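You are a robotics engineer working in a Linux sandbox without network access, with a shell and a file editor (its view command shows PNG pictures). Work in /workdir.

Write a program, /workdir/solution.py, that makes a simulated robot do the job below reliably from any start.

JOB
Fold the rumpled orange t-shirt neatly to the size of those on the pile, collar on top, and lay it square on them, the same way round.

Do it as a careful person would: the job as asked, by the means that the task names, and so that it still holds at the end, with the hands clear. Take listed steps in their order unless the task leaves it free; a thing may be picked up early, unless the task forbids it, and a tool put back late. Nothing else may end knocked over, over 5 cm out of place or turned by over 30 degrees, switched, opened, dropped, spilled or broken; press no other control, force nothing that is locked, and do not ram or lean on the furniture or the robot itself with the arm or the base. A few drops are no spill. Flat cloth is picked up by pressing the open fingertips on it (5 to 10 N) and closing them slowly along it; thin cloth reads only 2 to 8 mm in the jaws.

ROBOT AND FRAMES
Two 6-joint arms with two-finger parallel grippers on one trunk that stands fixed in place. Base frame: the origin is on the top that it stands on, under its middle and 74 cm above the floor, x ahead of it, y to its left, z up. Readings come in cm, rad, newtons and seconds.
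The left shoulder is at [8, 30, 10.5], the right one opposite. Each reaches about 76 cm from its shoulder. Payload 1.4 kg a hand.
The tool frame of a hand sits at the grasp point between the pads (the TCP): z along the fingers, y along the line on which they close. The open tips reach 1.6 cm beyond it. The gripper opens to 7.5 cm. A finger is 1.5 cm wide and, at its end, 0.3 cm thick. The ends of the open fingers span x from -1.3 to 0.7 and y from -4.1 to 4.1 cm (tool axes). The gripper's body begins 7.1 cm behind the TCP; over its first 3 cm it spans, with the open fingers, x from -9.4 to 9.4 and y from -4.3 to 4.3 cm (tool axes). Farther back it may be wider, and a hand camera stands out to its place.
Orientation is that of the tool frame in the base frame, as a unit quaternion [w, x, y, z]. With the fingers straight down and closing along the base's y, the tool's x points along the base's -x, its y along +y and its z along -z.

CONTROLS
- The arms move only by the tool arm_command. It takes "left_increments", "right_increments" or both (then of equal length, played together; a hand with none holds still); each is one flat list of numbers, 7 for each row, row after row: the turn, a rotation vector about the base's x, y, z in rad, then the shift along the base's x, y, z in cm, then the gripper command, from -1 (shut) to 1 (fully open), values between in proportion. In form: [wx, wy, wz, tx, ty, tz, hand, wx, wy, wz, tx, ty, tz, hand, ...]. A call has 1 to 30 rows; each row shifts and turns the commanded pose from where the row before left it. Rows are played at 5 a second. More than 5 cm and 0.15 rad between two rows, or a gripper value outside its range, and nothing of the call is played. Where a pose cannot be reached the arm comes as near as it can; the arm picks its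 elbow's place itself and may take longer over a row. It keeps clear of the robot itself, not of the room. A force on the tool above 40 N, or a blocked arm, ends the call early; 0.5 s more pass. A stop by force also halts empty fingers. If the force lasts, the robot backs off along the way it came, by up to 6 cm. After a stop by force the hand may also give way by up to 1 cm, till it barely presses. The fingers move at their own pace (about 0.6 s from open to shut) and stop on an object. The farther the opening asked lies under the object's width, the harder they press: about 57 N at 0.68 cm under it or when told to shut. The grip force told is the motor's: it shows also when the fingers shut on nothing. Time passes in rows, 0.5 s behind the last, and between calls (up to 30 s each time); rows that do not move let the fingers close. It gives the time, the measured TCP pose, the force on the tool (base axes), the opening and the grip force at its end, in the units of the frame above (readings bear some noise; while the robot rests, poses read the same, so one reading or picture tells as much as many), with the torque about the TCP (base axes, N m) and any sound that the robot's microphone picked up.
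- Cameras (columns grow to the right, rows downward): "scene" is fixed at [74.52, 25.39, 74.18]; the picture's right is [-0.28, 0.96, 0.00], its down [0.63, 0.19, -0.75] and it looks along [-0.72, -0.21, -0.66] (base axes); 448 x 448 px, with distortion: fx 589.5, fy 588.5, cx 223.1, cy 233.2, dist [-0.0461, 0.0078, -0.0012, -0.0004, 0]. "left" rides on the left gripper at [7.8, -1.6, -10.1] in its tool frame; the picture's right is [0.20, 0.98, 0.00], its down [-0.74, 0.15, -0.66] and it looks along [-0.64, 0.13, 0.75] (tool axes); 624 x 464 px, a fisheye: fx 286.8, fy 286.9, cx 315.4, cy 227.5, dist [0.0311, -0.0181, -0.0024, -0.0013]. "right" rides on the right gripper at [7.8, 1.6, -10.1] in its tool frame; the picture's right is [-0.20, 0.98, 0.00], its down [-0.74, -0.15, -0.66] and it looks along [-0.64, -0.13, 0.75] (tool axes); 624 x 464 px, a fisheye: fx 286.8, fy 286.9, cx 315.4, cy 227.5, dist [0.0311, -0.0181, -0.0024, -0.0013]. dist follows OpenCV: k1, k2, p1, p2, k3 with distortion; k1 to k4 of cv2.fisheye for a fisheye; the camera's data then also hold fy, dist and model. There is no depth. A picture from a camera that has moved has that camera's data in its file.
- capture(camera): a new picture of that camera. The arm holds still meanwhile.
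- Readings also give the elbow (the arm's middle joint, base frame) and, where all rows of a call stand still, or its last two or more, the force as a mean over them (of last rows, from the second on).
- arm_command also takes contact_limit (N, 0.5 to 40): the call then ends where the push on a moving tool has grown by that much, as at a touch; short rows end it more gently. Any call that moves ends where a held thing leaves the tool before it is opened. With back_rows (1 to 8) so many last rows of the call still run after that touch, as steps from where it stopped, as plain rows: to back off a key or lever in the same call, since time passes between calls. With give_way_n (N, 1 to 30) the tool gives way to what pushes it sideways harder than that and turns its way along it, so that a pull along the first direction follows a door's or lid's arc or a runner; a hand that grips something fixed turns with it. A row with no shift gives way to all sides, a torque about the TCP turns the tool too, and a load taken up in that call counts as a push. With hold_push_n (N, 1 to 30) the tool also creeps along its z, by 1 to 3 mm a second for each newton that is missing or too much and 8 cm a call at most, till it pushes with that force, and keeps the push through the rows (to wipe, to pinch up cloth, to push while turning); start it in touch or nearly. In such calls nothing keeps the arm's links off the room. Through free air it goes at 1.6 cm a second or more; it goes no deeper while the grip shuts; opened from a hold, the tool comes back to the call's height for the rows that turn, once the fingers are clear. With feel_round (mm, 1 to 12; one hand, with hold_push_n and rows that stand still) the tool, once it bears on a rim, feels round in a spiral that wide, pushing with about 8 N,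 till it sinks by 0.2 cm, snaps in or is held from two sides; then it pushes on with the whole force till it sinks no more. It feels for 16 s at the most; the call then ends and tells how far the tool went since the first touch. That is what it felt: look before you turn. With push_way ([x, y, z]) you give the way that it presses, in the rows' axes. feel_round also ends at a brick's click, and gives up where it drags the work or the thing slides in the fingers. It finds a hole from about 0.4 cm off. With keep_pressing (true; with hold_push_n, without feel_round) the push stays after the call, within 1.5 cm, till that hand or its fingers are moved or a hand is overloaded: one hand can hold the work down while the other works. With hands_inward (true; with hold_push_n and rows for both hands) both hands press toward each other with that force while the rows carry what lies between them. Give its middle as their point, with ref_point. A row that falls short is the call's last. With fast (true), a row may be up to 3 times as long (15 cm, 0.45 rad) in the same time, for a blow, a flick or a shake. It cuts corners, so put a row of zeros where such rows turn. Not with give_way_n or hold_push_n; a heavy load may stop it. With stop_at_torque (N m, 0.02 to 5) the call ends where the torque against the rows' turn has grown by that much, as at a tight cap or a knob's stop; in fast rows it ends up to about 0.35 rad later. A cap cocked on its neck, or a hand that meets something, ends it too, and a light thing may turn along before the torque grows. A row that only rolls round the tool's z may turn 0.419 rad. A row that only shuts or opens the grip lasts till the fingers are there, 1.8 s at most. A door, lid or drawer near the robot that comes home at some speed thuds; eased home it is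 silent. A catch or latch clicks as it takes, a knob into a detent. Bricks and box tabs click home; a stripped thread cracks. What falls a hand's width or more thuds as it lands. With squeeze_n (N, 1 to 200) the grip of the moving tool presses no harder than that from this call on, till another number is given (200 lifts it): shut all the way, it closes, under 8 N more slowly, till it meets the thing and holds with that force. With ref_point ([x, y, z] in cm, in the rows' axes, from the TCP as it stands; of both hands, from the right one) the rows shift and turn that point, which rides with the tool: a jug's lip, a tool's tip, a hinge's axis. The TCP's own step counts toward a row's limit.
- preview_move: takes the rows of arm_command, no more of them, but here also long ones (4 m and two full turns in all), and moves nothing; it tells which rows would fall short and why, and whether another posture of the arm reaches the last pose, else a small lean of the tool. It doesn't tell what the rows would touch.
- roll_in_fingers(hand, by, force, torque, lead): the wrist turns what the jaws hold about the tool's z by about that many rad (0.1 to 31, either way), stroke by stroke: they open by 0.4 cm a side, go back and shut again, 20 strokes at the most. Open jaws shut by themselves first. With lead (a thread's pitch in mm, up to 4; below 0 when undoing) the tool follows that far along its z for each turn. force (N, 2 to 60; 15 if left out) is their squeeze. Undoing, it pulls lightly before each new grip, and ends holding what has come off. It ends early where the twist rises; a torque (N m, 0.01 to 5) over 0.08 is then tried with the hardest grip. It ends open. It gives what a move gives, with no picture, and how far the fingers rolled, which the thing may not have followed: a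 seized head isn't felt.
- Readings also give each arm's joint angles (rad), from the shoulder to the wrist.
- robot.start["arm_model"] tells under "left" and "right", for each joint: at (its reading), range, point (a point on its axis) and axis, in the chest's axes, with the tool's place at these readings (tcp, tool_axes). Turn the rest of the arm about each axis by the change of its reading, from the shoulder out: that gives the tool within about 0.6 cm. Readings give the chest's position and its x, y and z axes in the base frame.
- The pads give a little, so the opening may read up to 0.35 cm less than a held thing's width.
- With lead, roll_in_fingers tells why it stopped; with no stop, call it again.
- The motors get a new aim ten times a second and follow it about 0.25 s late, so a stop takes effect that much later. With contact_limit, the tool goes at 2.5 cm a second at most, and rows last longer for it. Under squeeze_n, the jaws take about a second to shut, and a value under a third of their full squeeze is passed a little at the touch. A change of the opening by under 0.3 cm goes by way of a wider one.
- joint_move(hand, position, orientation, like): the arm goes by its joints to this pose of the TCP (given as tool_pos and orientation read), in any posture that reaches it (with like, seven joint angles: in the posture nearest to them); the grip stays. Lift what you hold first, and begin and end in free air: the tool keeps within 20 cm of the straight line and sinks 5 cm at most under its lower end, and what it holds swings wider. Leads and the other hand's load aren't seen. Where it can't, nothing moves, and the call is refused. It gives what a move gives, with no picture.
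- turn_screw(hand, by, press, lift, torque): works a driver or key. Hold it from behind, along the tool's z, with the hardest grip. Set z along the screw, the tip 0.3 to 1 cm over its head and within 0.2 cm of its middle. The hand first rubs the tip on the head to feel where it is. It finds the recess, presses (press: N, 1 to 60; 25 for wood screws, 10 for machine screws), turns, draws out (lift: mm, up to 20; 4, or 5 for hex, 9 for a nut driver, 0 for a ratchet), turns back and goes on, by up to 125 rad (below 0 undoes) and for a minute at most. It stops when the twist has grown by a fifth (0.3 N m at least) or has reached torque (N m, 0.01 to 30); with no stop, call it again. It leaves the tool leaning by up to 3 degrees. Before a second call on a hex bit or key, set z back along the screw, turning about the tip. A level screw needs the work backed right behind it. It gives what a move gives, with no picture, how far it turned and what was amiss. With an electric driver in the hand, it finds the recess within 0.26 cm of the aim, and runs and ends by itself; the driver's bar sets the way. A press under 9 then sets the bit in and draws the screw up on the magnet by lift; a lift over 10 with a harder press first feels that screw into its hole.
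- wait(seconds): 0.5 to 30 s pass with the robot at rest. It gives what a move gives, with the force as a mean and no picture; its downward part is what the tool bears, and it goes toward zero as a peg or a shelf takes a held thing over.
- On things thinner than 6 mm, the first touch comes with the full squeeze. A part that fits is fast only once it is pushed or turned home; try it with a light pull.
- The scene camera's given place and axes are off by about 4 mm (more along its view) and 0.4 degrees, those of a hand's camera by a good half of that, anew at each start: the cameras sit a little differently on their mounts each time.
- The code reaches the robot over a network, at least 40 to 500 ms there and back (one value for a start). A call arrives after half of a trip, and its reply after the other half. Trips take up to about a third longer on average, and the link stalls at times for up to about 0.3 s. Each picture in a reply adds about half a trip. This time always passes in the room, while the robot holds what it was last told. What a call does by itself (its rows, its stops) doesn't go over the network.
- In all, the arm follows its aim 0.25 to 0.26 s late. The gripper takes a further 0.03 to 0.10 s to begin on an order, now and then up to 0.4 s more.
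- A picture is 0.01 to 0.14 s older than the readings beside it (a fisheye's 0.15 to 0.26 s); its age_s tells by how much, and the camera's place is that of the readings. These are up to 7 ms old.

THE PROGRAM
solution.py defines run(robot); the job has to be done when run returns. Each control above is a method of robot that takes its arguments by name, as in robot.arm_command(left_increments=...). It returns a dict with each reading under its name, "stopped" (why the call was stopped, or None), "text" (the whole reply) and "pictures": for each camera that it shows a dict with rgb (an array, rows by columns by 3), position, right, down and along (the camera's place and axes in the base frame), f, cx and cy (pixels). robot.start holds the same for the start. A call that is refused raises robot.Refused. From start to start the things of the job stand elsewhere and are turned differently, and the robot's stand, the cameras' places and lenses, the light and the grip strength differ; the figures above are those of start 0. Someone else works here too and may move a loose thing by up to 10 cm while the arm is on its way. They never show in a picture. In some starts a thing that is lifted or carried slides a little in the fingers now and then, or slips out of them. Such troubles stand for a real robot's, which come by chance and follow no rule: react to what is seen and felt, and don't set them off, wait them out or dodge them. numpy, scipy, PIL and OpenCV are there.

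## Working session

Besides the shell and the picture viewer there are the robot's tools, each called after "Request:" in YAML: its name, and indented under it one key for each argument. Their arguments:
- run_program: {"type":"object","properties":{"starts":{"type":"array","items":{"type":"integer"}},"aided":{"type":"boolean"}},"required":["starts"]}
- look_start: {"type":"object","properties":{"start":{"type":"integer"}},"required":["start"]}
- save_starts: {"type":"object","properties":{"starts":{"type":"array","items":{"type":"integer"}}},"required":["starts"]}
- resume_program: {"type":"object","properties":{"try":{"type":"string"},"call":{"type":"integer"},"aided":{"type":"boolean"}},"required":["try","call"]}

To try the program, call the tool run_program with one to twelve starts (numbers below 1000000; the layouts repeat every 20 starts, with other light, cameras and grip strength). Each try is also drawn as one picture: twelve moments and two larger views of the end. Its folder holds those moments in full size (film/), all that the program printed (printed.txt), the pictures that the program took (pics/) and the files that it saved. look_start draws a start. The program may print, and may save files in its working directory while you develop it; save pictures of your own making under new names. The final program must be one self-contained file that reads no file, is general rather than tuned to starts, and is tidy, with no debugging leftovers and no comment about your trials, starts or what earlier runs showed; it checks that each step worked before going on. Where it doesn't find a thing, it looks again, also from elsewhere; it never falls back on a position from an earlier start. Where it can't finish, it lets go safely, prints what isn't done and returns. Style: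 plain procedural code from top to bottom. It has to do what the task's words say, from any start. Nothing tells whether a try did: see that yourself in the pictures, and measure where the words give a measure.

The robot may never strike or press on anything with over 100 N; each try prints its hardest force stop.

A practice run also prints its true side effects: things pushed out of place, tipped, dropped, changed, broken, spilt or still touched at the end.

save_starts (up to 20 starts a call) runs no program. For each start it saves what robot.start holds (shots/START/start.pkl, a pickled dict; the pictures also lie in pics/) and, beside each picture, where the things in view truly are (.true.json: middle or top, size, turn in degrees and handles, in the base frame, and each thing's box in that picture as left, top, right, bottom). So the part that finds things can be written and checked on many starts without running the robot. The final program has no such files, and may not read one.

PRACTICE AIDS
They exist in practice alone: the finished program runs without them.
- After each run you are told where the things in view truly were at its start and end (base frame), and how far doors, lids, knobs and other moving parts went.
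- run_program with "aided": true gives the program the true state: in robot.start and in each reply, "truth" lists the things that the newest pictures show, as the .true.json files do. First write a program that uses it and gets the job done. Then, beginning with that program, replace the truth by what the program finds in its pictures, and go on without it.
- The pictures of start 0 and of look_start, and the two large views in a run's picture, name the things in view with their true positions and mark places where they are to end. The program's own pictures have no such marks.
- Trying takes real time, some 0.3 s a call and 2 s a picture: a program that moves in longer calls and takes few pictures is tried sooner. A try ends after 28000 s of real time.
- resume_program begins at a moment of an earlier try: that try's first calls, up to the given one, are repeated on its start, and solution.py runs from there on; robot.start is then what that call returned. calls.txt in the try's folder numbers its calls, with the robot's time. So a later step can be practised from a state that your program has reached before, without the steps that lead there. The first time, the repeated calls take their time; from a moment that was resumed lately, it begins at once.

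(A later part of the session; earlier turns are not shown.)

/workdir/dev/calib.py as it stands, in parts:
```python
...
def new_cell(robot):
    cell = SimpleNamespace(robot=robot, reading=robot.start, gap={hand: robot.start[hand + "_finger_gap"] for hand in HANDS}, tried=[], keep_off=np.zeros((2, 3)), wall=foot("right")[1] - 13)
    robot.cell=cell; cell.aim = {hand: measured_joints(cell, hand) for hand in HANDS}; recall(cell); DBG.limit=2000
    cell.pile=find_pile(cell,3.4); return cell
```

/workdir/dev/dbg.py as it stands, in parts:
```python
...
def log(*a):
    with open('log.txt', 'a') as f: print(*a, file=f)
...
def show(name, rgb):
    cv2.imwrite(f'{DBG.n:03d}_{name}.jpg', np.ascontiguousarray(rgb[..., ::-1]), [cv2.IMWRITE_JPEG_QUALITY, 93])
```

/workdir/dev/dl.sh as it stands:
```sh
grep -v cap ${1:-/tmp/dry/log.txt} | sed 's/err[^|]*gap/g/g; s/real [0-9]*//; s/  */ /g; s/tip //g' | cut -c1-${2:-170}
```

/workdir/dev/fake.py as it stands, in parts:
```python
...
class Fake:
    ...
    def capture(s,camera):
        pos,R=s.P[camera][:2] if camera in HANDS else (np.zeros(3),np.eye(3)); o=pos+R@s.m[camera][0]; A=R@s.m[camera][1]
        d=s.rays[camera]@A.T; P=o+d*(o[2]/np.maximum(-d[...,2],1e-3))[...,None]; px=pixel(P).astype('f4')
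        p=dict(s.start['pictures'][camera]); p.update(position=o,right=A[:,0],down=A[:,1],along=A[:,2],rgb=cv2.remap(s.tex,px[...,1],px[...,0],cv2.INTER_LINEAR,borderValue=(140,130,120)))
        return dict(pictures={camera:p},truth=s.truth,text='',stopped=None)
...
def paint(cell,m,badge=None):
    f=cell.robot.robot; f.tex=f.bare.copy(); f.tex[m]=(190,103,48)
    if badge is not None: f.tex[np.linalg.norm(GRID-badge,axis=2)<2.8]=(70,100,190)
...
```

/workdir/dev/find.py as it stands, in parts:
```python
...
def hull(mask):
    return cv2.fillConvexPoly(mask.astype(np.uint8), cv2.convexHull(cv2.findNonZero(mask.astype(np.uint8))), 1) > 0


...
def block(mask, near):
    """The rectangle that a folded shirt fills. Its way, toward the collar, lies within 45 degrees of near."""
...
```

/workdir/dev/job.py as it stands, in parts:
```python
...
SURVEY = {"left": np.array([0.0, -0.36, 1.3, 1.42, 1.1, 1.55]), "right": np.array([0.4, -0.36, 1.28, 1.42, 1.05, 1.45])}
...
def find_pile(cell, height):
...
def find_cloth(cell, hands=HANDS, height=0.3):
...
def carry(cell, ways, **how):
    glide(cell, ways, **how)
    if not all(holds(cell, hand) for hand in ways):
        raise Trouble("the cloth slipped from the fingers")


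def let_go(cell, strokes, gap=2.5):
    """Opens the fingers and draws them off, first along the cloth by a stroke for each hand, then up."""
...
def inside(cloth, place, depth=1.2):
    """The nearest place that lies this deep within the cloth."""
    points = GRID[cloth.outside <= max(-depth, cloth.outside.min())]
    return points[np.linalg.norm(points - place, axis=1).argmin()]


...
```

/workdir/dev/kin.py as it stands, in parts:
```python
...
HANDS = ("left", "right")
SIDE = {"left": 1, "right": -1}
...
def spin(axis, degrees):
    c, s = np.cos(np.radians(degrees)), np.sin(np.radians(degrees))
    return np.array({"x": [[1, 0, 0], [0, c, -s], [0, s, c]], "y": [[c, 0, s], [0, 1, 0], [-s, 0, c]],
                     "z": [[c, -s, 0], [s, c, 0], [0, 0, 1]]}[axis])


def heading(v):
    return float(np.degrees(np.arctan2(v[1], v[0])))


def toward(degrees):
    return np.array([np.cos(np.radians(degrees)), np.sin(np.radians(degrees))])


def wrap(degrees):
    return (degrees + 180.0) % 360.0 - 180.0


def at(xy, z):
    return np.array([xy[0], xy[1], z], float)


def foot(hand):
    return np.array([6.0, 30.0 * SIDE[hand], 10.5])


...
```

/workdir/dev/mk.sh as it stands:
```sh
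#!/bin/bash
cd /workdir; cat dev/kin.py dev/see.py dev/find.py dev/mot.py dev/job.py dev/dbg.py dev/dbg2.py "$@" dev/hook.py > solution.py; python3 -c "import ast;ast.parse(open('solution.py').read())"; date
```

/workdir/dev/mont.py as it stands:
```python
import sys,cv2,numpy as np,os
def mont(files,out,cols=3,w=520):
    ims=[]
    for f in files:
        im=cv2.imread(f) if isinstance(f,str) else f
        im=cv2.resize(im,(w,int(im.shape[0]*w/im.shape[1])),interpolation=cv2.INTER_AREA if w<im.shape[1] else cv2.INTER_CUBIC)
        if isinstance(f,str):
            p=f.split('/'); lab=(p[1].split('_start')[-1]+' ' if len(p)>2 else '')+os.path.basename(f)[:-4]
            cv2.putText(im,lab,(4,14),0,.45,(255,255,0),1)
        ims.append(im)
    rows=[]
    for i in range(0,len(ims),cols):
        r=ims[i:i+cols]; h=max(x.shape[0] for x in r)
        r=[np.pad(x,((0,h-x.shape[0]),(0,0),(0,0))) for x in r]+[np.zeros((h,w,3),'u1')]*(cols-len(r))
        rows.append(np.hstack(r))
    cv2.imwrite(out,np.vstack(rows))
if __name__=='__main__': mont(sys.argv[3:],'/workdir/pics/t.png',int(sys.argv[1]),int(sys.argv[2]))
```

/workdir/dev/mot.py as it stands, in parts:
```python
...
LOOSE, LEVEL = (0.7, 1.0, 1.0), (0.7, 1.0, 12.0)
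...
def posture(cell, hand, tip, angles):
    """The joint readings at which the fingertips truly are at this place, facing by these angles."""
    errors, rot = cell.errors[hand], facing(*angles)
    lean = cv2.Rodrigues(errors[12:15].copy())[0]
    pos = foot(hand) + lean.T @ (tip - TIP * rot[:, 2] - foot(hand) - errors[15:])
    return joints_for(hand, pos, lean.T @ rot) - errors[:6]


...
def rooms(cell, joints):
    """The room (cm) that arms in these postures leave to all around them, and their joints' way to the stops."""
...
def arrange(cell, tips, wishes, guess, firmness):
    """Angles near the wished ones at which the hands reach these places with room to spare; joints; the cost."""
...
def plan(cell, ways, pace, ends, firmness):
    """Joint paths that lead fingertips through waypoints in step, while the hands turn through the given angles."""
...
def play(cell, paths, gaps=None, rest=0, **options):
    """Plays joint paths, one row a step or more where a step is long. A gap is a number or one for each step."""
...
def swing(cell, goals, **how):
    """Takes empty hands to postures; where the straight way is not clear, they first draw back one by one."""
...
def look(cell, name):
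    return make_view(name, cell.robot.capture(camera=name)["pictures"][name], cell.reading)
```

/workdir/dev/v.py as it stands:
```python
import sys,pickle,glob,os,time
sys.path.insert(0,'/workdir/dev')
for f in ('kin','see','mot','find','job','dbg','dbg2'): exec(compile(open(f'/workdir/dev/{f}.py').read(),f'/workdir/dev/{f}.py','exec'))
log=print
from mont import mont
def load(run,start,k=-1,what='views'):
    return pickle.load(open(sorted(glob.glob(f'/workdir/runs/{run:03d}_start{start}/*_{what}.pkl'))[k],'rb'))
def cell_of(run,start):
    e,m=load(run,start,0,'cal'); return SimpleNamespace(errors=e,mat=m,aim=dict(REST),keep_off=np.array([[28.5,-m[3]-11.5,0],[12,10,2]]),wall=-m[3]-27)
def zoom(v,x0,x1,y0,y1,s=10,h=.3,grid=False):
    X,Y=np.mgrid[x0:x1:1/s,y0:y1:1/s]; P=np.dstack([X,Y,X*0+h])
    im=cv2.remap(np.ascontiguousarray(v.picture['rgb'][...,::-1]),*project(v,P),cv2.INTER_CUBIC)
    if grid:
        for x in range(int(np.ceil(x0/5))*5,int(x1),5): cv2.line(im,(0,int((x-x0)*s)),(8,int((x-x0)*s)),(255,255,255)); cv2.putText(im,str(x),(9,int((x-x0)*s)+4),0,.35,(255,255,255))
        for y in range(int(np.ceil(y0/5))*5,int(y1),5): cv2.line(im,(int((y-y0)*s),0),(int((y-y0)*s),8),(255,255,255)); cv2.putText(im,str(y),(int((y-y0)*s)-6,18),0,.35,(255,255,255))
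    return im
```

```bash
cd /workdir; grep -v "cap [lr]" runs/019_start1/log.txt | sed 's/real [0-9]*//; s/  */ /g; s/tip //g' | cut -c1-330 | tail -62;  python3 dev/mont.py 3 490 runs/019_start1/*_top.jpg
```

```text
# 14 t 254.1 rows 24 | l [30.7 17.7 38.2] [ 70 -17 -47] err [ 0.4 -0.2 -0.1] F [ 0 -1 -3] gap 0.34 | r [22.6 -9.4 39.6] [-43 -16 50] err [ 0. -0.3 0.2] F [ 0 -1 1] gap 0.23
# 17 cap scene {'centre': [23.4, 6.7, 0.6], 'corners': [[40.9, 14.4, 0.9], [14.9, 26.5, 0.7], [9.7, -13.9, 1.2], [32.3, -16.9, 1.3]], 'top_z': 2.9, 'own_corners': [[31.2, -17.1, 0.7], [14.3, -13.9, 0.7], [26.8, 17.0, 1.3], [40.2, 15.1, 0.9]], 'lies_open': 0.69, 'neck': [24.7, 26.3, 0.2]}
cloth 1058 printed 1.56
pinch [array([38.4, 13. ]), array([ 31.71, -16.59])] [[-116.0, 0.0, 0.0], [84.0, 0.0, 0.0]] 0.0
# 18 t 260.8 rows 26 | l [38.4 13. 9.9] [-115 0 0] err [ 0. -0. 0.9] F [ 2 -1 1] gap 3.54 | r [ 31.4 -16.7 9.8] [83 1 0] err [-0.3 -0.1 0.8] F [-2 -2 -2] gap 3.53
# 19 t 269.1 rows 11 | l [38.6 13. -0. ] [-116 -1 0] err [ 0.1 -0. 1.6] F [0 0 6] gap 0.26 | r [ 31.4 -16.7 0.1] [83 0 1] err [-0.3 -0.1 1.4] F [1 2 7] gap 0.3
# 20 t 272.6 rows 14 | l [52.3 17. 1.5] [-116 0 -1] err [-0.2 -0.1 0.5] F [-8 2 -2] gap 0.26 | r [ 42.4 -12.5 1.6] [83 0 1] err [-0.6 -0.1 0.6] F [-6 -3 -1] gap 0.29
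# 21 t 277.2 rows 19 | l [24.4 16.8 1.5] [-68 -1 33] err [ 0.1 -0.3 0.5] F [1 0 3] gap 0.24 | r [ 33.6 -12.5 1.3] [ 90 0 -33] err [-0.3 -0.1 0.3] F [ 3 2 -1] gap 0.29
# 22 t 278.5 rows 3 | l [23.2 17.2 1.4] [-66 -4 34] err [0.1 0.1 0.2] F [ 1 3 -1] gap 2.53 | r [ 32.6 -12.3 1.6] [ 90 0 -34] err [-0. 0.1 0.4] F [2 1 1] gap 2.46
# 23 t 280.9 rows 8 | l [20.1 17.1 8.5] [-66 -4 33] err [ 0. 0. -0.2] F [ 0 -1 -2] gap 2.53 | r [ 29.3 -12.7 8.6] [ 90 -1 -33] err [-0.3 -0.3 -0.1] F [ 1 -1 -2] gap 2.46
# 24 t 286.2 rows 23 | l [30.6 17.8 38.1] [ 70 -17 -47] err [ 0.2 -0.1 -0.3] F [ 0 -1 -2] gap 0.28 | r [22.7 -9.1 39.6] [-42 -15 50] err [0.1 0. 0.2] F [-1 2 -2] gap 0.32
# 27 cap scene {'centre': [29.1, 9.1, 0.8], 'corners': [[38.2, -13.6, 1.2], [36.5, 29.9, 0.7], [21.3, 27.9, 0.6], [21.2, -12.5, 1.0]], 'top_z': 3.8, 'own_corners': [[33.8, -13.3, 1.8], [25.9, -11.8, 0.7], [33.9, 19.9, 1.1], [22.2, 18.6, 2.0]], 'lies_open': 0.5, 'neck': [31.2, 28.9, 0.2]}
cloth 785 printed 1.6
block [29.19 7.91] 92.25 [42.54 18.57 0.99 1.15]
== fold_in_half 27
pinch [array([35.8, 28.4]), array([22. , 26.8])] [[-43.0, 20.0, 0.0], [51.0, 31.0, 0.0]] 0.07
# 28 t 291.0 rows 16 | l [37.8 32.4 9.7] [-43 20 -1] err [ 0.1 -0.2 0.7] F [-1 -2 1] gap 5.05 | r [19.7 22. 9.8] [50 30 1] err [-0.3 -0.6 0.8] F [-2 -6 -1] gap 5.0
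ROOM -1.3 [((30, 4), -1.3), ((30, 4), 0.1)]
# 29 t 305.2 rows 15 | l [36. 27.9 0.2] [-42 21 -1] err [ 0.2 -0.5 1.5] F [-3 0 10] gap 0.29 | r [22.5 27.9 0.7] [49 35 2] err [0.5 0.9 3.1] F [0 1 5] gap 0.32
# 30 t 311.2 rows 23 | l [37. -8.5 2.5] [-42 14 17] err [-0.2 0.4 0.7] F [-2 4 2] gap 0.29 | r [23.7 -8.2 2.9] [21 39 25] err [0.3 0.2 1. ] F [2 2 2] gap 0.32
# 31 t 312.4 rows 3 | l [37.3 -9.6 2.4] [-42 16 17] err [0. 0.3 0.4] F [1 0 1] gap 1.97 | r [23.6 -9.3 2.7] [21 38 26] err [0.1 0.1 0.7] F [0 3 0] gap 2.04
# 32 t 315.2 rows 8 | l [ 37.5 -12.7 8.4] [-52 25 15] err [ 0.2 0.1 -1.1] F [-2 3 -2] gap 1.98 | r [ 23.2 -12.6 9.5] [20 36 27] err [-0.3 -0.2 0. ] F [ 0 2 -2] gap 2.04
# 33 t 319.5 rows 18 | l [30.6 17.8 38.6] [ 70 -17 -48] err [ 0.2 -0.1 0.2] F [1 0 4] gap 0.35 | r [22.5 -9.3 39.8] [-42 -16 51] err [-0.1 -0.2 0.4] F [-1 1 -4] gap 0.25
# 36 cap scene {'centre': [29.3, -2.3, 1.4], 'corners': [[37.8, -13.2, 2.1], [37.7, 6.5, 1.2], [19.5, 5.9, 2.6], [23.0, -13.8, 1.8]], 'top_z': 4.2, 'own_corners': [[33.3, -12.0, 1.0], [25.4, -10.7, 0.6], [33.9, -5.3, 2.0], [26.5, 1.0, 0.5]], 'lies_open': 0.27, 'neck': [32.4, -13.3, 0.9]}
cloth 411 printed 66.36
block [29.19 -3.42] -90.25 [22.06 19.61 0.99 0.21]
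== stack 36
pinch [array([22. , -8.4]), array([36.6, -8.4])] [[-92.0, 12.0, 22.0], [89.0, 11.0, 22.0]] 0.0
# 37 t 325.9 rows 22 | l [20. -4.5 9.7] [-91 13 21] err [-0. -0.1 0.7] F [0 0 2] gap 6.95 | r [ 38.2 -12.7 9.7] [81 16 13] err [-0.3 -0.3 0.7] F [1 0 0] gap 7.0
ROOM 0.1 [((11, 4), 0.1), ((11, 4), 0.4)]
# 38 t 328.9 rows 16 | l [21.8 -8.9 0.9] [-93 14 22] err [-0.2 -0.5 3.3] F [0 0 0] gap 4.39 | r [37. -8.4 1. ] [89 12 21] err [ 0.4 -0.1 3.3] F [0 0 0] gap 3.48 stopped in row 12 (left hand): the force on the tool passed its limit at 40 N (the readings are from after the stop); the commanded pose is now the measured one
# 39 t 329.9 rows 2 | l [22.8 -9.8 0.5] [-92 16 25] err [ 0.8 -1.2 2.8] F [-1 0 10] gap 0.45 | r [36.9 -8.4 0.5] [89 12 21] err [ 0.3 -0. 2.7] F [ 2 0 12] gap 0.4
ROOM 0.1 [((11, 4), 0.1), ((11, 4), 0.4)]
# 40 t 332.6 rows 16 | l [21.9 -8.9 1. ] [-93 14 23] err [-0. -0.4 3.9] F [0 0 2] gap 4.33 | r [37.4 -8. 0.9] [89 12 19] err [0.7 0.4 3.8] F [ 1 -1 2] gap 4.33 stopped in row 11 (left hand): the force on the tool passed its limit at 40 N (the readings are from after the stop); the commanded pose is now the measured one
# 41 t 334.2 rows 2 | l [23. -9.9 0.3] [-93 17 26] err [ 1. -1.4 3.3] F [-1 3 10] gap 0.42 | r [36.9 -8. 0.5] [89 12 20] err [0.3 0.3 3.3] F [ 1 0 12] gap 0.39
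ROOM 0.1 [((11, 4), 0.1), ((11, 4), 0.4)]
# 42 t 338.5 rows 16 | l [ 22.6 -10. 0.1] [-93 16 26] err [ 0.5 -1.5 3.7] F [-4 1 14] gap 0.23 | r [37.5 -7.9 0.4] [89 13 19] err [0.8 0.4 3.8] F [ 4 1 17] gap 0.4
Traceback (most recent call last):
 File "solution.py", line 1155, in _
 try: old(Spy(robot))
 ~~~^^^^^^^^^^^^
 File "solution.py", line 1111, in run
 stack(cell, cloth, block(hull(cloth.mask), -90))
 ~~~~~^^^^^^^^^^^^^^^^^^^^^^^^^^^^^^^^^^^^^^^^^^^
 File "solution.py", line 1115, in <lambda>
 old=globals()[name]; globals()[name]=lambda *a,**k:f(old,*a,**k)
 ~^^^^^^^^^^^^
 File "solution.py", line 1152, in <lambda>
 _hook(_n)(lambda old,*a,_n=_n,**k:(log('==',_n,DBG.n),old(*a,**k))[1])
 ~~~^^^^^^^^
 File "solution.py", line 1004, in stack
 pinch(cell, spots, gap=7, press=0.6, least=0.5)
 ~~~~~^^^^^^^^^^^^^^^^^^^^^^^^^^^^^^^^^^^^^^^^^^
 File "solution.py", line 1115, in <lambda>
 old=globals()[name]; globals()[name]=lambda *a,**k:f(old,*a,**k)
 ~^^^^^^^^^^^^
 File "solution.py", line 1143, in _
 return old(cell,spots,**k)
 File "solution.py", line 771, in pinch
 raise Trouble("the fingers get no hold of the cloth")
<run_path>.Trouble: the fingers get no hold of the cloth
```

View /workdir/pics/t.png

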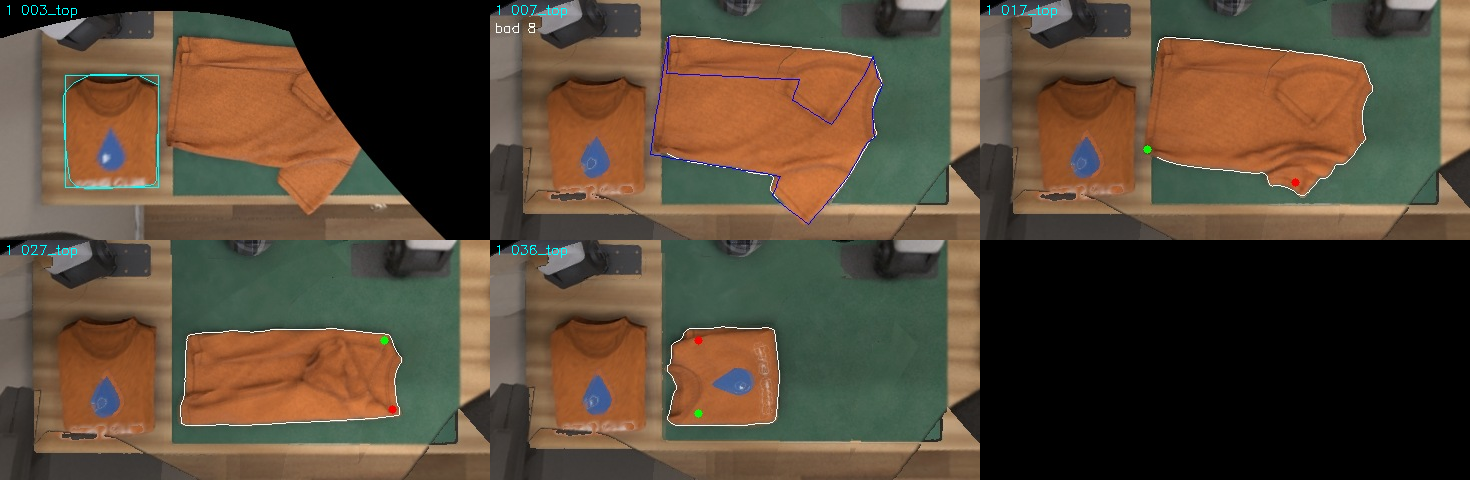

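```bash
cd /workdir; ls runs/019_start1/film; cat > /tmp/t7.py <<'E'
exec(open('/workdir/dev/v.py').read())
ims=[]
r,s=19,1
v=load(r,s,-3); ims.append(zoom(v[0],18,48,2,32,16,.5,True))
v=load(r,s,-2); ims.append(zoom(v[0],14,44,3,33,16,.5,True))
v=load(r,s,-1); ims.append(zoom(v[1],14,44,-19,11,16,1.5,True))
for f in sorted(glob.glob(f'/workdir/runs/{r:03d}_start{s}/film/*'))[-3:]: ims.append(cv2.imread(f))
mont(ims,'/workdir/pics/t.png',3,560)
E
python3 /tmp/t7.py
```

```text
00_0s.png
01_18s.png
02_43s.png
03_63s.png
04_95s.png
05_113s.png
06_154s.png
07_198s.png
08_222s.png
09_255s.png
10_305s.png
11_339s.png
```

View /workdir/pics/t.png

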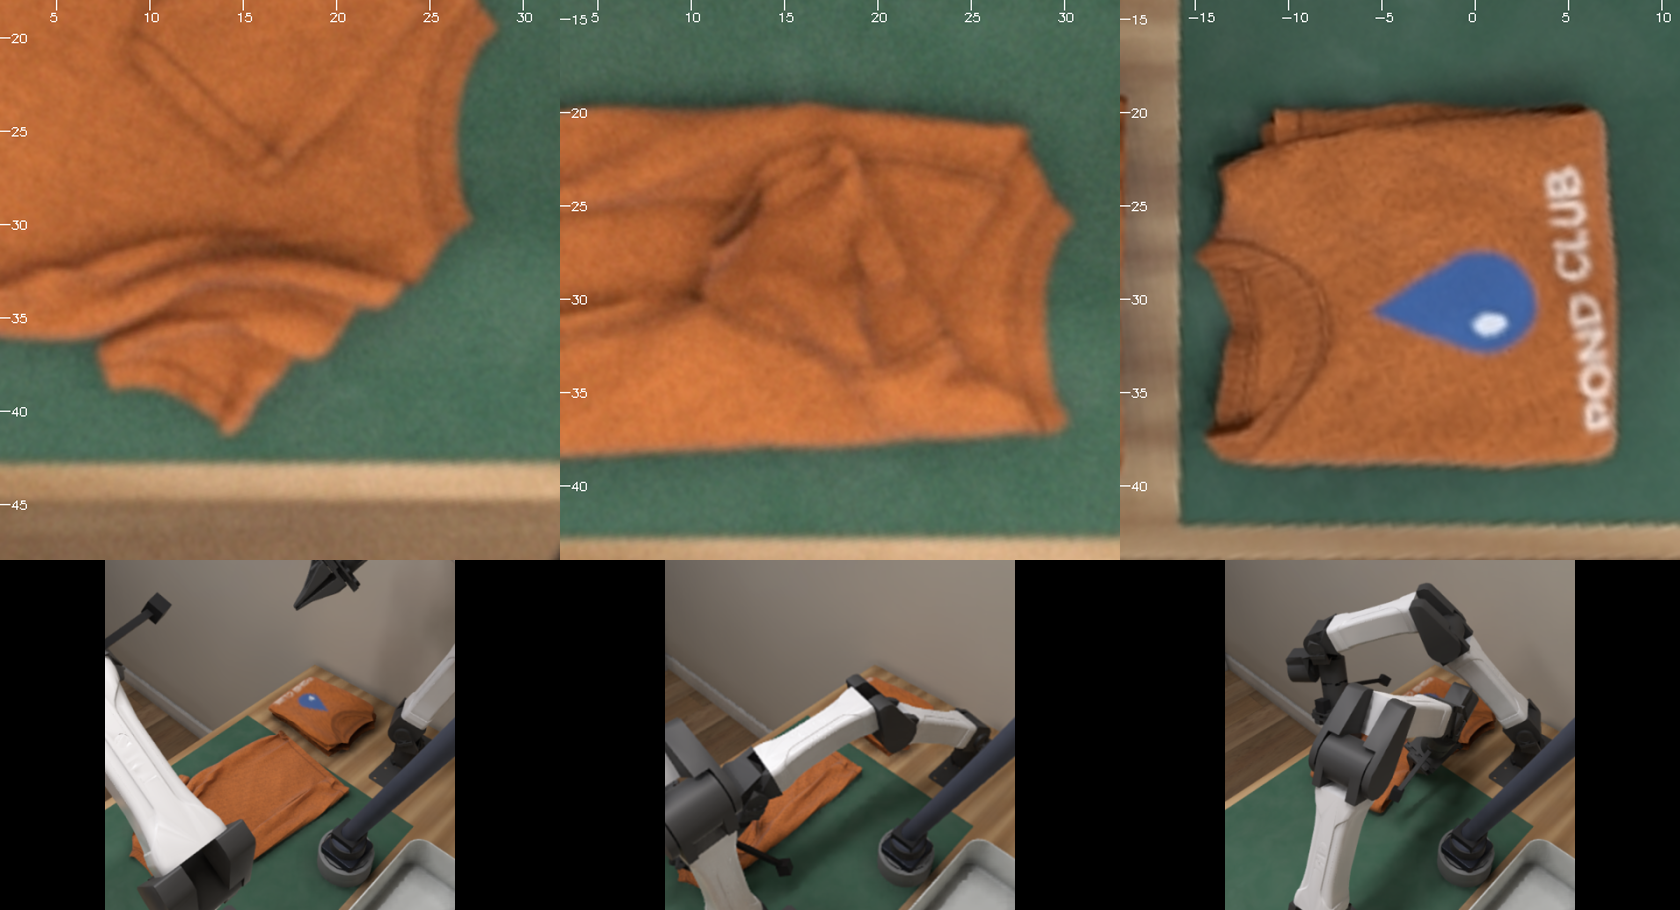

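View /workdir/runs/019_start1/film.png

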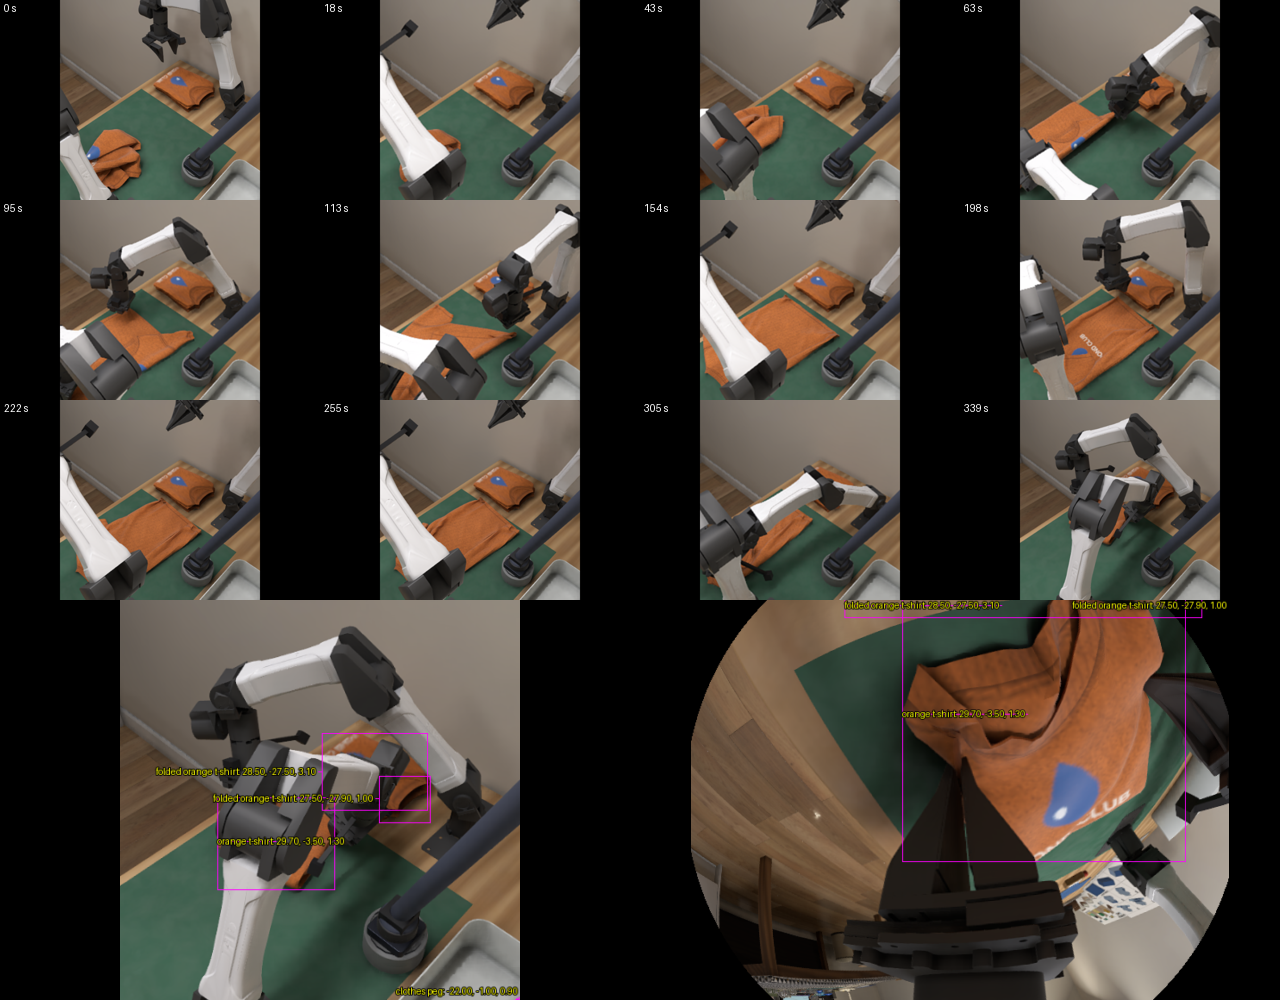

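```bash
cd /workdir; tail -9 runs/019_start1/calls.txt | cut -c1-150; cat > /tmp/t10.py <<'E'
exec(open('/workdir/dev/v.py').read())
c=cell_of(18,1)
for y in (-8,-11):
  for xl,xr in ((22,36.6),(20,34.6)):
    for yl,yr in ((-90,90),(90,90),(-90,-90),(90,-90)):
      o=[]
      for bank in (6,22):
        w=np.array([[yl,0,bank*(1 if yl<0 else -1)],[yr,0,bank*(1 if yr>0 else -1)]],float)
        a,j,cost=arrange(c,{'left':np.array([xl,y,0.]),'right':np.array([xr,y,0.])},w,w,(0.7,6,12))
        o.append((a.round().astype(int).tolist(),round(cost,2),round(rooms(c,j).min(),1)))
      print(y,xl,*[f'{a} {b} {d}' for a,b,d in o])
E
python3 /tmp/t10.py
```

```text
132 319.6 s capture
133 319.7 s capture
134 319.9 s capture
135 325.9 s arm_command
136 328.9 s arm_command
137 329.9 s arm_command
138 332.6 s arm_command
139 334.2 s arm_command
140 338.5 s arm_command
-8 22 [[-119, 2, 6], [86, 2, 6]] 0.37 1.4 [[-118, 1, 22], [69, 1, 22]] 0.35 1.5
-8 22 [[48, 0, -6], [90, 0, 6]] 0.48 1.5 [[46, 0, -22], [70, 1, 22]] 0.64 1.5
-8 22 [[-90, 0, 6], [-84, 0, -6]] 0.01 1.5 [[-107, 0, 22], [-90, -1, -22]] 0.1 1.5
-8 22 [[48, 0, -6], [-84, 0, -6]] 0.49 1.5 [[46, 0, -22], [-89, -1, -22]] 0.53 1.5
-8 20 [[-104, 2, 6], [90, 2, 6]] 0.22 1.5 [[-118, 1, 22], [79, 0, 22]] 0.27 1.5
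-8 20 [[45, 0, -6], [90, 0, 6]] 0.54 1.5 [[44, 0, -22], [78, 0, 22]] 0.62 1.5
-8 20 [[-90, 0, 6], [-83, 0, -6]] 0.01 1.5 [[-105, 0, 22], [-88, 0, -22]] 0.07 1.5
-8 20 [[45, 0, -6], [-83, 0, -6]] 0.55 1.5 [[44, 0, -22], [-88, 0, -22]] 0.58 1.5
-11 22 [[-124, 3, 6], [95, 2, 5]] 0.59 1.4 [[-133, 1, 22], [74, 1, 22]] 0.61 1.5
-11 22 [[46, 0, -6], [90, 0, 6]] 0.52 1.5 [[45, 0, -22], [75, 1, 22]] 0.63 1.5
-11 22 [[-90, 0, 6], [-89, 0, -6]] 0.0 1.5 [[-120, 1, 22], [-94, 0, -22]] 0.27 1.5
-11 22 [[46, 0, -6], [-89, 0, -6]] 0.52 1.5 [[45, 0, -22], [-90, 0, -22]] 0.56 1.5
-11 20 [[-91, 4, 6], [84, 4, 5]] 0.64 1.4 [[-132, 1, 22], [77, 0, 22]] 0.55 1.5
-11 20 [[44, 0, -6], [90, 0, 6]] 0.58 1.5 [[42, 0, -22], [86, 0, 22]] 0.62 1.5
-11 20 [[-90, 0, 6], [-87, 0, -6]] 0.0 1.5 [[-118, 1, 22], [-92, 0, -22]] 0.23 1.5
-11 20 [[44, 0, -6], [-87, 0, -6]] 0.58 1.5 [[42, 0, -22], [-90, 0, -22]] 0.62 1.5
```

```bash
cd /workdir; cat > dev/e11.py <<'E'

def snap(cell,tag):
    for h in HANDS: show(f'{tag}_{h[0]}',cell.robot.capture(camera=h)['pictures'][h]['rgb'][60:300,170:470])
def grip(cell,cloth,packet,gap,bite,slide,b0,b1,press,firm,back=6):
    reach=packet.length-back; held=packet.middle+(reach-packet.length/2)*packet.way
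    P={h:inside(cloth,held-SIDE[h]*packet.width/2*packet.side,1.5)+SIDE[h]*(bite-1.5)*packet.side for h in HANDS}
    w=np.array([[heading(packet.side)-90*SIDE[h],0,(b0+b1)/2] for h in HANDS])
    A,_,cost=arrange(cell,{h:at(P[h],0.3) for h in HANDS},w,w,firm); log(P,A,cost); A=dict(zip(HANDS,A))
    out={h:-toward(A[h][0]+90) for h in HANDS}
    def pose(h,s,z): 
        b=b0+(b1-b0)*s*s; return posture(cell,h,at(P[h]+slide*(1-s)*out[h],z+gap*(1-s)/2*toward(b)[1]),(A[h][0],A[h][1],b))
    a=[A[h] for h in HANDS]
    swing(cell,arrange(cell,{h:at(P[h]+3*out[h]+[0,4*SIDE[h]],9) for h in HANDS},a,a,LOOSE)[1],gaps=dict.fromkeys(HANDS,gap))
    lead=plan(cell,{h:[at(P[h]+slide*out[h],6),at(P[h]+slide*out[h],4)] for h in HANDS},2.5,A,LOOSE)
    D={h:0.55+0.035*np.linalg.norm(P[h]-foot(h)[:2])+press for h in HANDS}
    def tr(*a,**k):
        try: play(cell,*a,**k)
        except Trouble: pass
    tr({h:lead[h]+[pose(h,0,z) for z in (1.8,.5,-D[h]/2,-D[h])] for h in HANDS}); snap(cell,'a')
    for ss,tag in (((.15,.3,.45,.6),'b'),((.7,.8,.9,1),'c')):
        tr({h:[pose(h,s,-D[h]) for s in ss] for h in HANDS},dict.fromkeys(HANDS,gap*(1-np.array(ss)))); snap(cell,tag)
    return P,held,reach
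def move(cell,packet,P,held,reach):
    pile=cell.pile
    def stations(*steps):
        return {hand: [at(middle, z) + spin("z", turned) @ at(edge - held + 0.0 * SIDE[hand] * packet.side, 0)
                       for middle, z, turned in steps] for hand, edge in P.items()}
    turn, high = wrap(heading(pile.way) - heading(packet.way)), pile.top + reach + 5
    goal = pile.middle + (reach - packet.length / 2) * pile.way
    first, last = held - (reach - 6) * packet.way, goal - (reach + 1.5) * pile.way
    ends = {hand: (heading(pile.side) - 90 * SIDE[hand], 0, 22) for hand in HANDS}
    carry(cell, stations((held, 3, 0), (first, high, 0)), pace=2.5); snap(cell,'d'); show('e_s',look(cell,'scene').picture['rgb'][208:,:300])
    carry(cell, stations(*((first + share * (last - first), high, share * turn) for share in np.linspace(0, 1, 7))),
          pace=2, ends=ends, rest=2); show('e_r',look(cell,'right').picture['rgb'])
    carry(cell, stations((last, high - 2, turn), (goal - pile.way, pile.top + 4, turn), (goal, pile.top + 1.8, turn)),
          pace=1.2, ends=ends); snap(cell,'f')
    let_go(cell, {hand: -3 * SIDE[hand] * pile.side for hand in HANDS}, gap=3)
    swing(cell,SURVEY); find_pile(cell, cell.pile.top + 2)
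def run(robot):
    cell=new_cell(robot)
    cloth = find_cloth(cell, height=1.5); packet=block(hull(cloth.mask), -90)
    move(cell,packet,*grip(cell,cloth,packet,*PAR))
E
echo "PAR=(5.5,3.5,2.5,7,20,0.2,(0.7,2,12),6.5)" > dev/par.py; cat > dev/fk.py <<'E'
import sys
a=sys.argv[1:]; sys.argv=sys.argv[:1]; __name__='x'; exec(open('/workdir/dev/fake.py').read())
def recall(cell):
    cell.errors={n:np.zeros(18) for n in HANDS+('scene',)}; cell.mat=np.array([43,42+f.sh,5,16-f.sh,0.]); paint(cell,(abs(f.X-29)<9.5)&(abs(f.Y+3.5)<11),np.array([29,1]))
f=Fake(int(a[0])); run(f)
E
dev/mk.sh dev/calib.py dev/par.py dev/e11.py; python3 dev/fk.py 0; dev/dl.sh | tail -24
```

```text
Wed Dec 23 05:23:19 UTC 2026
# 1 t 3.6 rows 14 | l [30.1 17.8 39.1] [ 69 -18 -48] g 0.6 | r [21.8 -8.2 37.1] [-40 0 46] g 0.6 
block [ 27.5 -26.4] 179.9268534698794 [21.47 17.9 1. -0.03]
pile 3.4 [ 31.7 -26.42]
# 3 t 5.0 rows 3 | l [30.1 17.8 39.1] [ 69 -18 -48] g 0.6 | r [22.5 -9.1 39.8] [-40 -15 51] g 0.6 
cloth 404 printed 28.4
block [28.82 -3.01] -90.25 [21.68 18.78 1. 0.03]
{'left': array([23. , -7.41]), 'right': array([34.6 , -7.39])} [[-98.47 2.45 13.5 ]
 [ 84.4 4.51 13.39]] 0.08606982646422334
# 7 t 10.6 rows 24 | l [20. -3. 9.] [-98 2 14] g 5.5 | r [ 37.6 -11.7 9. ] [83 8 8] g 5.5 
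ROOM 0.5 [((11, 4), 0.5)]
# 8 t 13.0 rows 8 | l [20.5 -7. -1.9] [-98 2 7] g 5.5 | r [37.1 -7.6 -1.7] [84 5 7] g 5.5 
# 11 t 14.6 rows 4 | l [22. -7.3 -2. ] [-98 2 12] g 2.2 | r [35.6 -7.5 -1.8] [84 5 12] g 2.2 
ROOM 0.6 [((11, 3), 0.6)]
# 14 t 16.2 rows 4 | l [23. -7.4 -2.2] [-98 2 20] g 0.6 | r [34.6 -7.4 -2. ] [84 5 20] g 0.6 
# 17 t 19.4 rows 12 | l [23. 1.8 23.6] [-103 9 25] g 0.6 | r [34.6 1.8 23.6] [66 33 8] g 0.6 
# 21 t 24.2 rows 20 | l [ 39.8 -20.6 23.6] [-169 -7 45] g 0.6 | r [ 39.8 -32.2 23.6] [-14 22 16] g 0.6 
# 23 t 29.4 rows 22 | l [ 23.1 -20.6 5.2] [180 0 22] g 0.6 | r [ 23.1 -32.2 5.2] [ 5 -1 13] g 0.6 
# 26 t 30.8 rows 3 | l [ 23.1 -19.1 5.4] [180 0 22] g 3.0 | r [ 23.1 -33.7 5.4] [ 7 -2 9] g 3.0 
# 27 t 33.2 rows 8 | l [ 23.1 -16.1 12.9] [180 0 22] g 3.0 | r [ 23.1 -36.7 12.9] [11 1 0] g 3.0 
# 28 t 40.0 rows 30 | l [30.4 16.3 37.4] [ 58 -9 -48] g 3.0 | r [ 23.9 -10.1 37.7] [-40 -10 49] g 3.0 
# 29 t 41.2 rows 2 | l [30.1 17.8 39.1] [ 69 -18 -48] g 3.0 | r [22.5 -9.1 39.8] [-40 -15 51] g 3.0 
# 30 t 42.6 rows 3 | l [30.1 17.8 39.1] [ 69 -18 -48] g 0.6 | r [21.8 -8.2 37.1] [-40 0 46] g 0.6 
block [ 26.7 -25.6] 179.64336352987485 [20.3 17.02 1. 0. ]
pile 5.4 [ 30.77 -25.61]
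```

Request:
resume_program:
  try: "019_start1"
  call: 134
  aided: true

```text
start 1: the program ran to its end; ended at 363 s after 32 calls; force stops 0; side effects: none; picture: runs/020_start1/film.png
truly, at the start (base frame, cm): orange t-shirt middle [23.8, 15.3, 2.4], its own corners (two of the hem, then the upper outer ends) [[23.1, 18.2, 0.1], [21.9, 16.0, 0.1], [26.2, 10.4, 0.1], [15.7, 16.7, 0.7]], the middle of its top edge [29.9, 15.3, 1.0], 23% lying open; folded orange t-shirt middle [28.5, -27.5, 3.1], turned 91.0 degrees; folded orange t-shirt middle [27.5, -27.9, 1.0], turned 89.0 degrees; cool pack middle [36.2, 50.5, 0.8], turned -179.0 degrees; test strip box middle [24.2, 50.7, 0.9], turned 178.0 degrees; blue mailer left inner wall middle [27.6, 61.5, 0.2], turned to 0.0 degrees (shut 90.0, open 0.0); blue mailer left wall top middle [27.6, 65.1, 0.2], turned to 0.0 degrees (shut 90.0, open 0.0); blue mailer left front ear middle [37.0, 69.8, 0.2], turned to -0.0 degrees (shut 90.0, open 0.0); blue mailer left outer wall middle [27.6, 68.8, 0.2], turned to 0.0 degrees (shut 90.0, open 0.0)
truly, at the end (base frame, cm): orange t-shirt middle [36.5, -26.9, 3.0], its own corners (two of the hem, then the upper outer ends) [[41.8, -17.2, 0.9], [45.4, -17.4, -6.9], [35.7, -19.6, 4.7], [38.6, -36.4, 3.4]], the middle of its top edge [21.7, -31.5, 4.4], 35% lying open; folded orange t-shirt middle [28.5, -27.5, 3.1], turned 91.0 degrees; folded orange t-shirt middle [27.5, -27.9, 1.0], turned 89.0 degrees
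truly, parts that move: blue mailer left inner wall turns from 90 (shut) to 0 (open) degrees: 0 at the start, 0 to 0 on the way, 0 at the end; blue mailer left wall top turns from 90 (shut) to 0 (open) degrees: 0 at the start, 0 to 0 on the way, 0 at the end; blue mailer left front ear turns from 90 (shut) to 0 (open) degrees: -0 at the start, -0 to -0 on the way, -0 at the end; blue mailer left outer wall turns from 90 (shut) to 0 (open) degrees: 0 at the start, 0 to 0 on the way, 0 at the end; blue mailer left back ear turns from 90 (shut) to 0 (open) degrees: 0 at the start, 0 to 0 on the way, 0 at the end
```

```bash
cd /workdir; cat > dev/rl.sh <<'E'
d=$(ls -d /workdir/runs/* | tail -1); grep -v "cap [lr]" $d/log.txt | sed "s/real [0-9]*//; s/  */ /g; s/tip //g; s/ err \[[^]]*\]//g; s/'//g; s/(the readings.*//" | cut -c1-${2:-300} | tail -${1:-14}; grep "cap r" $d/log.txt | tail -1 | sed "s/'//g"
E
chmod +x dev/rl.sh; dev/rl.sh 18; d=$(ls -d runs/* | tail -1); python3 dev/mont.py 6 300 $d/*_[a-f]_?.jpg $(ls $d/*_top.jpg | tail -1)
```

```text
 [ 74.8 8.73 13.3 ]] 0.2525387693657849
# 8 t 329.4 rows 23 | l [19.9 -4.6 9.5] [-90 4 13] F [ 0 -1 1] gap 5.55 | r [ 38.1 -13. 9.4] [72 10 12] F [-5 -3 -1] gap 5.5
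ROOM 0.3 [((11, 4), 0.3)]
# 9 t 331.1 rows 7 | l [20.2 -8.8 4.3] [-93 9 11] F [-1 -1 1] gap 5.55 | r [38.1 -8.6 3.8] [73 12 8] F [-5 -3 -1] gap 5.5 left hand out of reach, approached as far as the arm can: row 4 (row 4: the arm would meet the other arm; short by 1.7 cm and 0.122 rad) right hand out of reach, approached as fa
# 12 t 332.2 rows 5 | l [20.4 -8.3 0.7] [-92 4 9] F [-2 3 -1] gap 5.05 | r [38.1 -8.7 3.4] [73 12 8] F [ 0 -1 1] gap 5.1 right hand out of reach, approached as far as the arm can: row 1 (row 1: the arm would meet the other arm; short by 2.5 cm and 0.035 rad)
ROOM -0.1 [((11, 3), 0.3), ((11, 3), -0.1)]
# 15 t 334.0 rows 5 | l [22.7 -9.1 0.6] [-92 4 16] F [-2 2 1] gap 0.19 | r [37.1 -8.3 0.8] [74 10 12] F [6 2 3] gap 0.36 stopped in row 5 (left hand): the arm was blocked (arm near the other arm); the commanded pose is now the measured one
# 18 t 337.7 rows 11 | l [22.7 0.5 23.2] [-97 14 21] F [ 0 -2 0] gap 0.19 | r [35.6 1.7 22.8] [65 31 5] F [-1 0 -4] gap 0.35
# 21 cap scene {centre: [29.7, -0.3, 11.1], corners: [[37.3, 4.5, 16.1], [20.0, 2.0, 10.8], [19.8, -11.1, 0.4], [37.9, -12.5, 0.8]], top_z: 24.4, own_corners: [[33.3, -12.1, 1.1], [25.6, -11.0, 0.7], [25.1, -1.2, 10.4], [35.9, -1.0, 8.8]], lies_open: 0.22, neck: [32.3, -3.8, 18.0]}
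# 22 t 343.6 rows 21 | l [ 39.5 -21.3 23.5] [-169 -7 45] F [-3 2 -3] gap 0.18 | r [ 40.3 -34. 23.6] [-12 24 9] F [-2 2 -2] gap 0.33
# 24 t 349.2 rows 22 | l [ 23.3 -21.7 6.1] [180 0 23] F [ 1 -2 2] gap 0.18 | r [ 24. -33.9 5.3] [ 9 -1 8] F [1 0 3] gap 0.33
# 27 t 351.0 rows 3 | l [ 23. -20.2 4.7] [180 0 21] F [ 0 0 -1] gap 2.98 | r [ 23.6 -35.3 5.2] [10 -3 4] F [-3 1 0] gap 2.98
# 28 t 353.4 rows 8 | l [ 22.8 -17. 11.8] [180 0 21] F [-2 2 -2] gap 2.98 | r [ 23.3 -38.3 12.2] [16 -6 -7] F [-2 0 -3] gap 2.97
# 29 t 360.1 rows 30 | l [30.8 16.1 36.4] [ 58 -7 -48] F [ 2 -2 3] gap 2.98 | r [ 24.4 -10.2 36.5] [-43 -9 47] F [ 1 -1 -2] gap 2.97
# 30 t 361.1 rows 2 | l [30.5 17.7 38.2] [ 70 -16 -48] F [ 1 -1 2] gap 2.98 | r [22.8 -9.1 38.6] [-43 -15 49] F [ 0 0 -2] gap 2.97
# 31 t 362.4 rows 3 | l [30.5 17.7 38.1] [ 70 -16 -48] F [ 2 -1 2] gap 0.36 | r [21.8 -8.1 36.4] [-42 0 46] F [ 1 0 -2] gap 0.35
block [ 30.69 -28.1 ] -176.26134488172121 [27.13 22.05 0.94 0.82]
pile 5.4 [ 32.31 -28.37]
# 32 cap right {centre: [36.5, -26.9, 3.0], corners: [[39.9, -37.9, 3.2], [48.7, -16.5, -8.1], [21.7, -20.0, 5.8], [19.8, -35.7, 4.7]], top_z: 8.3, own_corners: [[41.8, -17.2, 0.9], [45.4, -17.4, -6.9], [35.7, -19.6, 4.7], [38.6, -36.4, 3.4]], lies_open: 0.35, neck: [21.7, -31.5, 4.4]}
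```

View /workdir/pics/t.png

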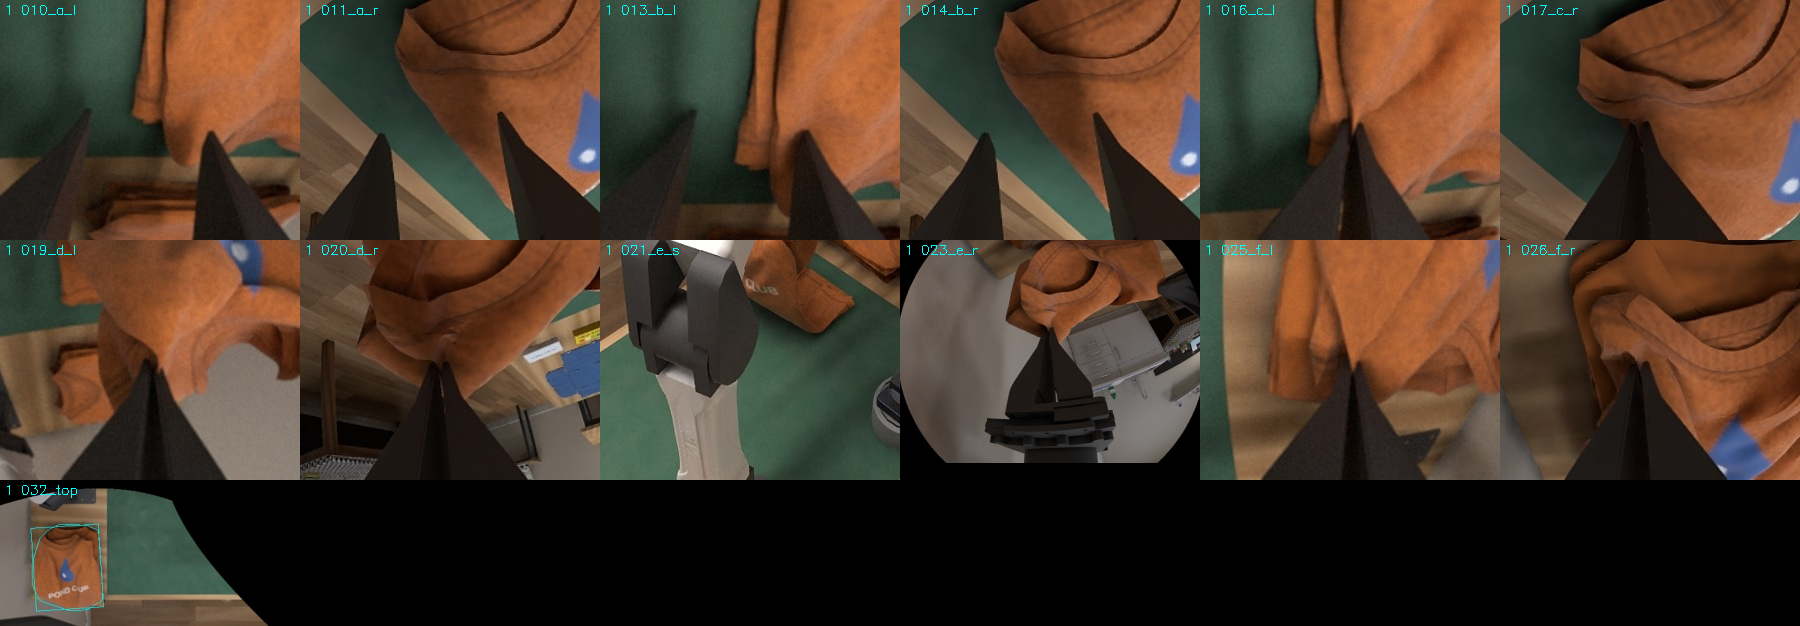

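```bash
cd /workdir; cat > /tmp/t10.py <<'E'
exec(open('/workdir/dev/v.py').read())
c=cell_of(18,1)
ys=(-10,-6,-2,2,6,10,14)
print('y',ys)
for t in (0,-15,-30,-45):
  for x in (22,26,29,32):
    o=[]
    for y in ys:
      r=[]
      for bank,half in ((7,8.5),(20,6)):
        j={h:posture(c,h,at(np.array([x,y])-SIDE[h]*half*toward(t),-2),(t-90*SIDE[h],0,bank)) for h in HANDS}
        R=rooms(c,j); r.append((R[:400].min(),R[400:].min()))
      o.append('%5.1f/%4.1f'%tuple(np.min(r,0)))
    print(t,x,*o)
E
python3 /tmp/t10.py
```

```text
y (-10, -6, -2, 2, 6, 10, 14)
0 22  -3.2/ 2.5   0.1/ 3.0   2.2/ 2.6   3.8/ 2.1   3.1/-0.3   0.5/-14.7   4.0/-34.8
0 26  -2.4/ 2.7  -1.0/ 2.9   1.0/ 1.7   0.9/-0.3  -1.4/-10.4   0.3/-28.9   4.2/-49.1
0 29  -2.5/ 1.9  -1.1/ 1.5  -1.2/-0.1  -2.2/-5.5  -2.2/-22.2  -0.9/-40.7  13.4/-76.8
0 32  -2.4/ 1.1  -2.8/-0.3  -3.8/-3.5  -6.3/-18.3  -2.9/-35.0   5.0/-60.8  -0.4/-84.1
-15 22   0.6/ 3.0   3.7/ 3.0   6.0/ 2.2   7.9/ 0.5   7.6/ 0.2   6.4/ 0.2   5.2/-16.9
-15 26   0.7/ 3.8   3.0/ 3.9   5.2/ 3.6   5.5/ 2.4   4.3/ 0.3   2.8/-13.0   4.1/-31.4
-15 29   0.5/ 2.9   2.8/ 3.1   3.6/ 2.1   2.8/ 0.4   1.5/-8.3   2.6/-25.0   6.0/-43.5
-15 32   0.6/ 2.4   1.2/ 1.5   0.8/ 0.1   0.0/-6.4  -0.6/-21.3   0.3/-38.0  20.7/-72.2
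-30 22   4.1/ 2.3   7.4/ 2.2  10.0/-0.1  10.3/-0.5  10.3/ 1.2  10.3/ 2.4  10.3/ 0.9
-30 26   4.7/ 2.2   7.2/ 3.8   9.4/ 3.8   9.8/ 3.5   9.6/ 3.9   8.8/ 1.9   7.1/-11.3
-30 29   4.8/ 2.2   7.2/ 3.8   8.2/ 3.8   8.1/ 3.6   7.8/ 2.0   6.2/-6.5   6.3/-23.2
-30 32   4.7/ 2.8   5.9/ 3.6   6.2/ 2.9   6.3/ 1.6   5.4/-4.5   5.0/-19.4   7.4/-36.1
-45 22   7.7/ 1.6  10.1/ 0.3  10.1/-0.2   9.9/ 1.3   9.8/ 3.9   9.6/ 3.8   9.4/ 0.3
-45 26   8.7/ 1.5   9.8/ 3.1   9.7/ 3.8   9.5/ 3.8   9.4/ 3.8   9.3/ 3.8   9.3/ 2.0
-45 29   9.3/ 1.5   9.6/ 3.1   9.5/ 3.8   9.4/ 3.8   9.3/ 3.8   9.3/ 3.8   9.5/-3.8
-45 32   9.6/ 1.6   9.5/ 3.1   9.4/ 3.8   9.4/ 3.8   9.4/ 3.8   9.3/-0.3   7.9/-15.4
```

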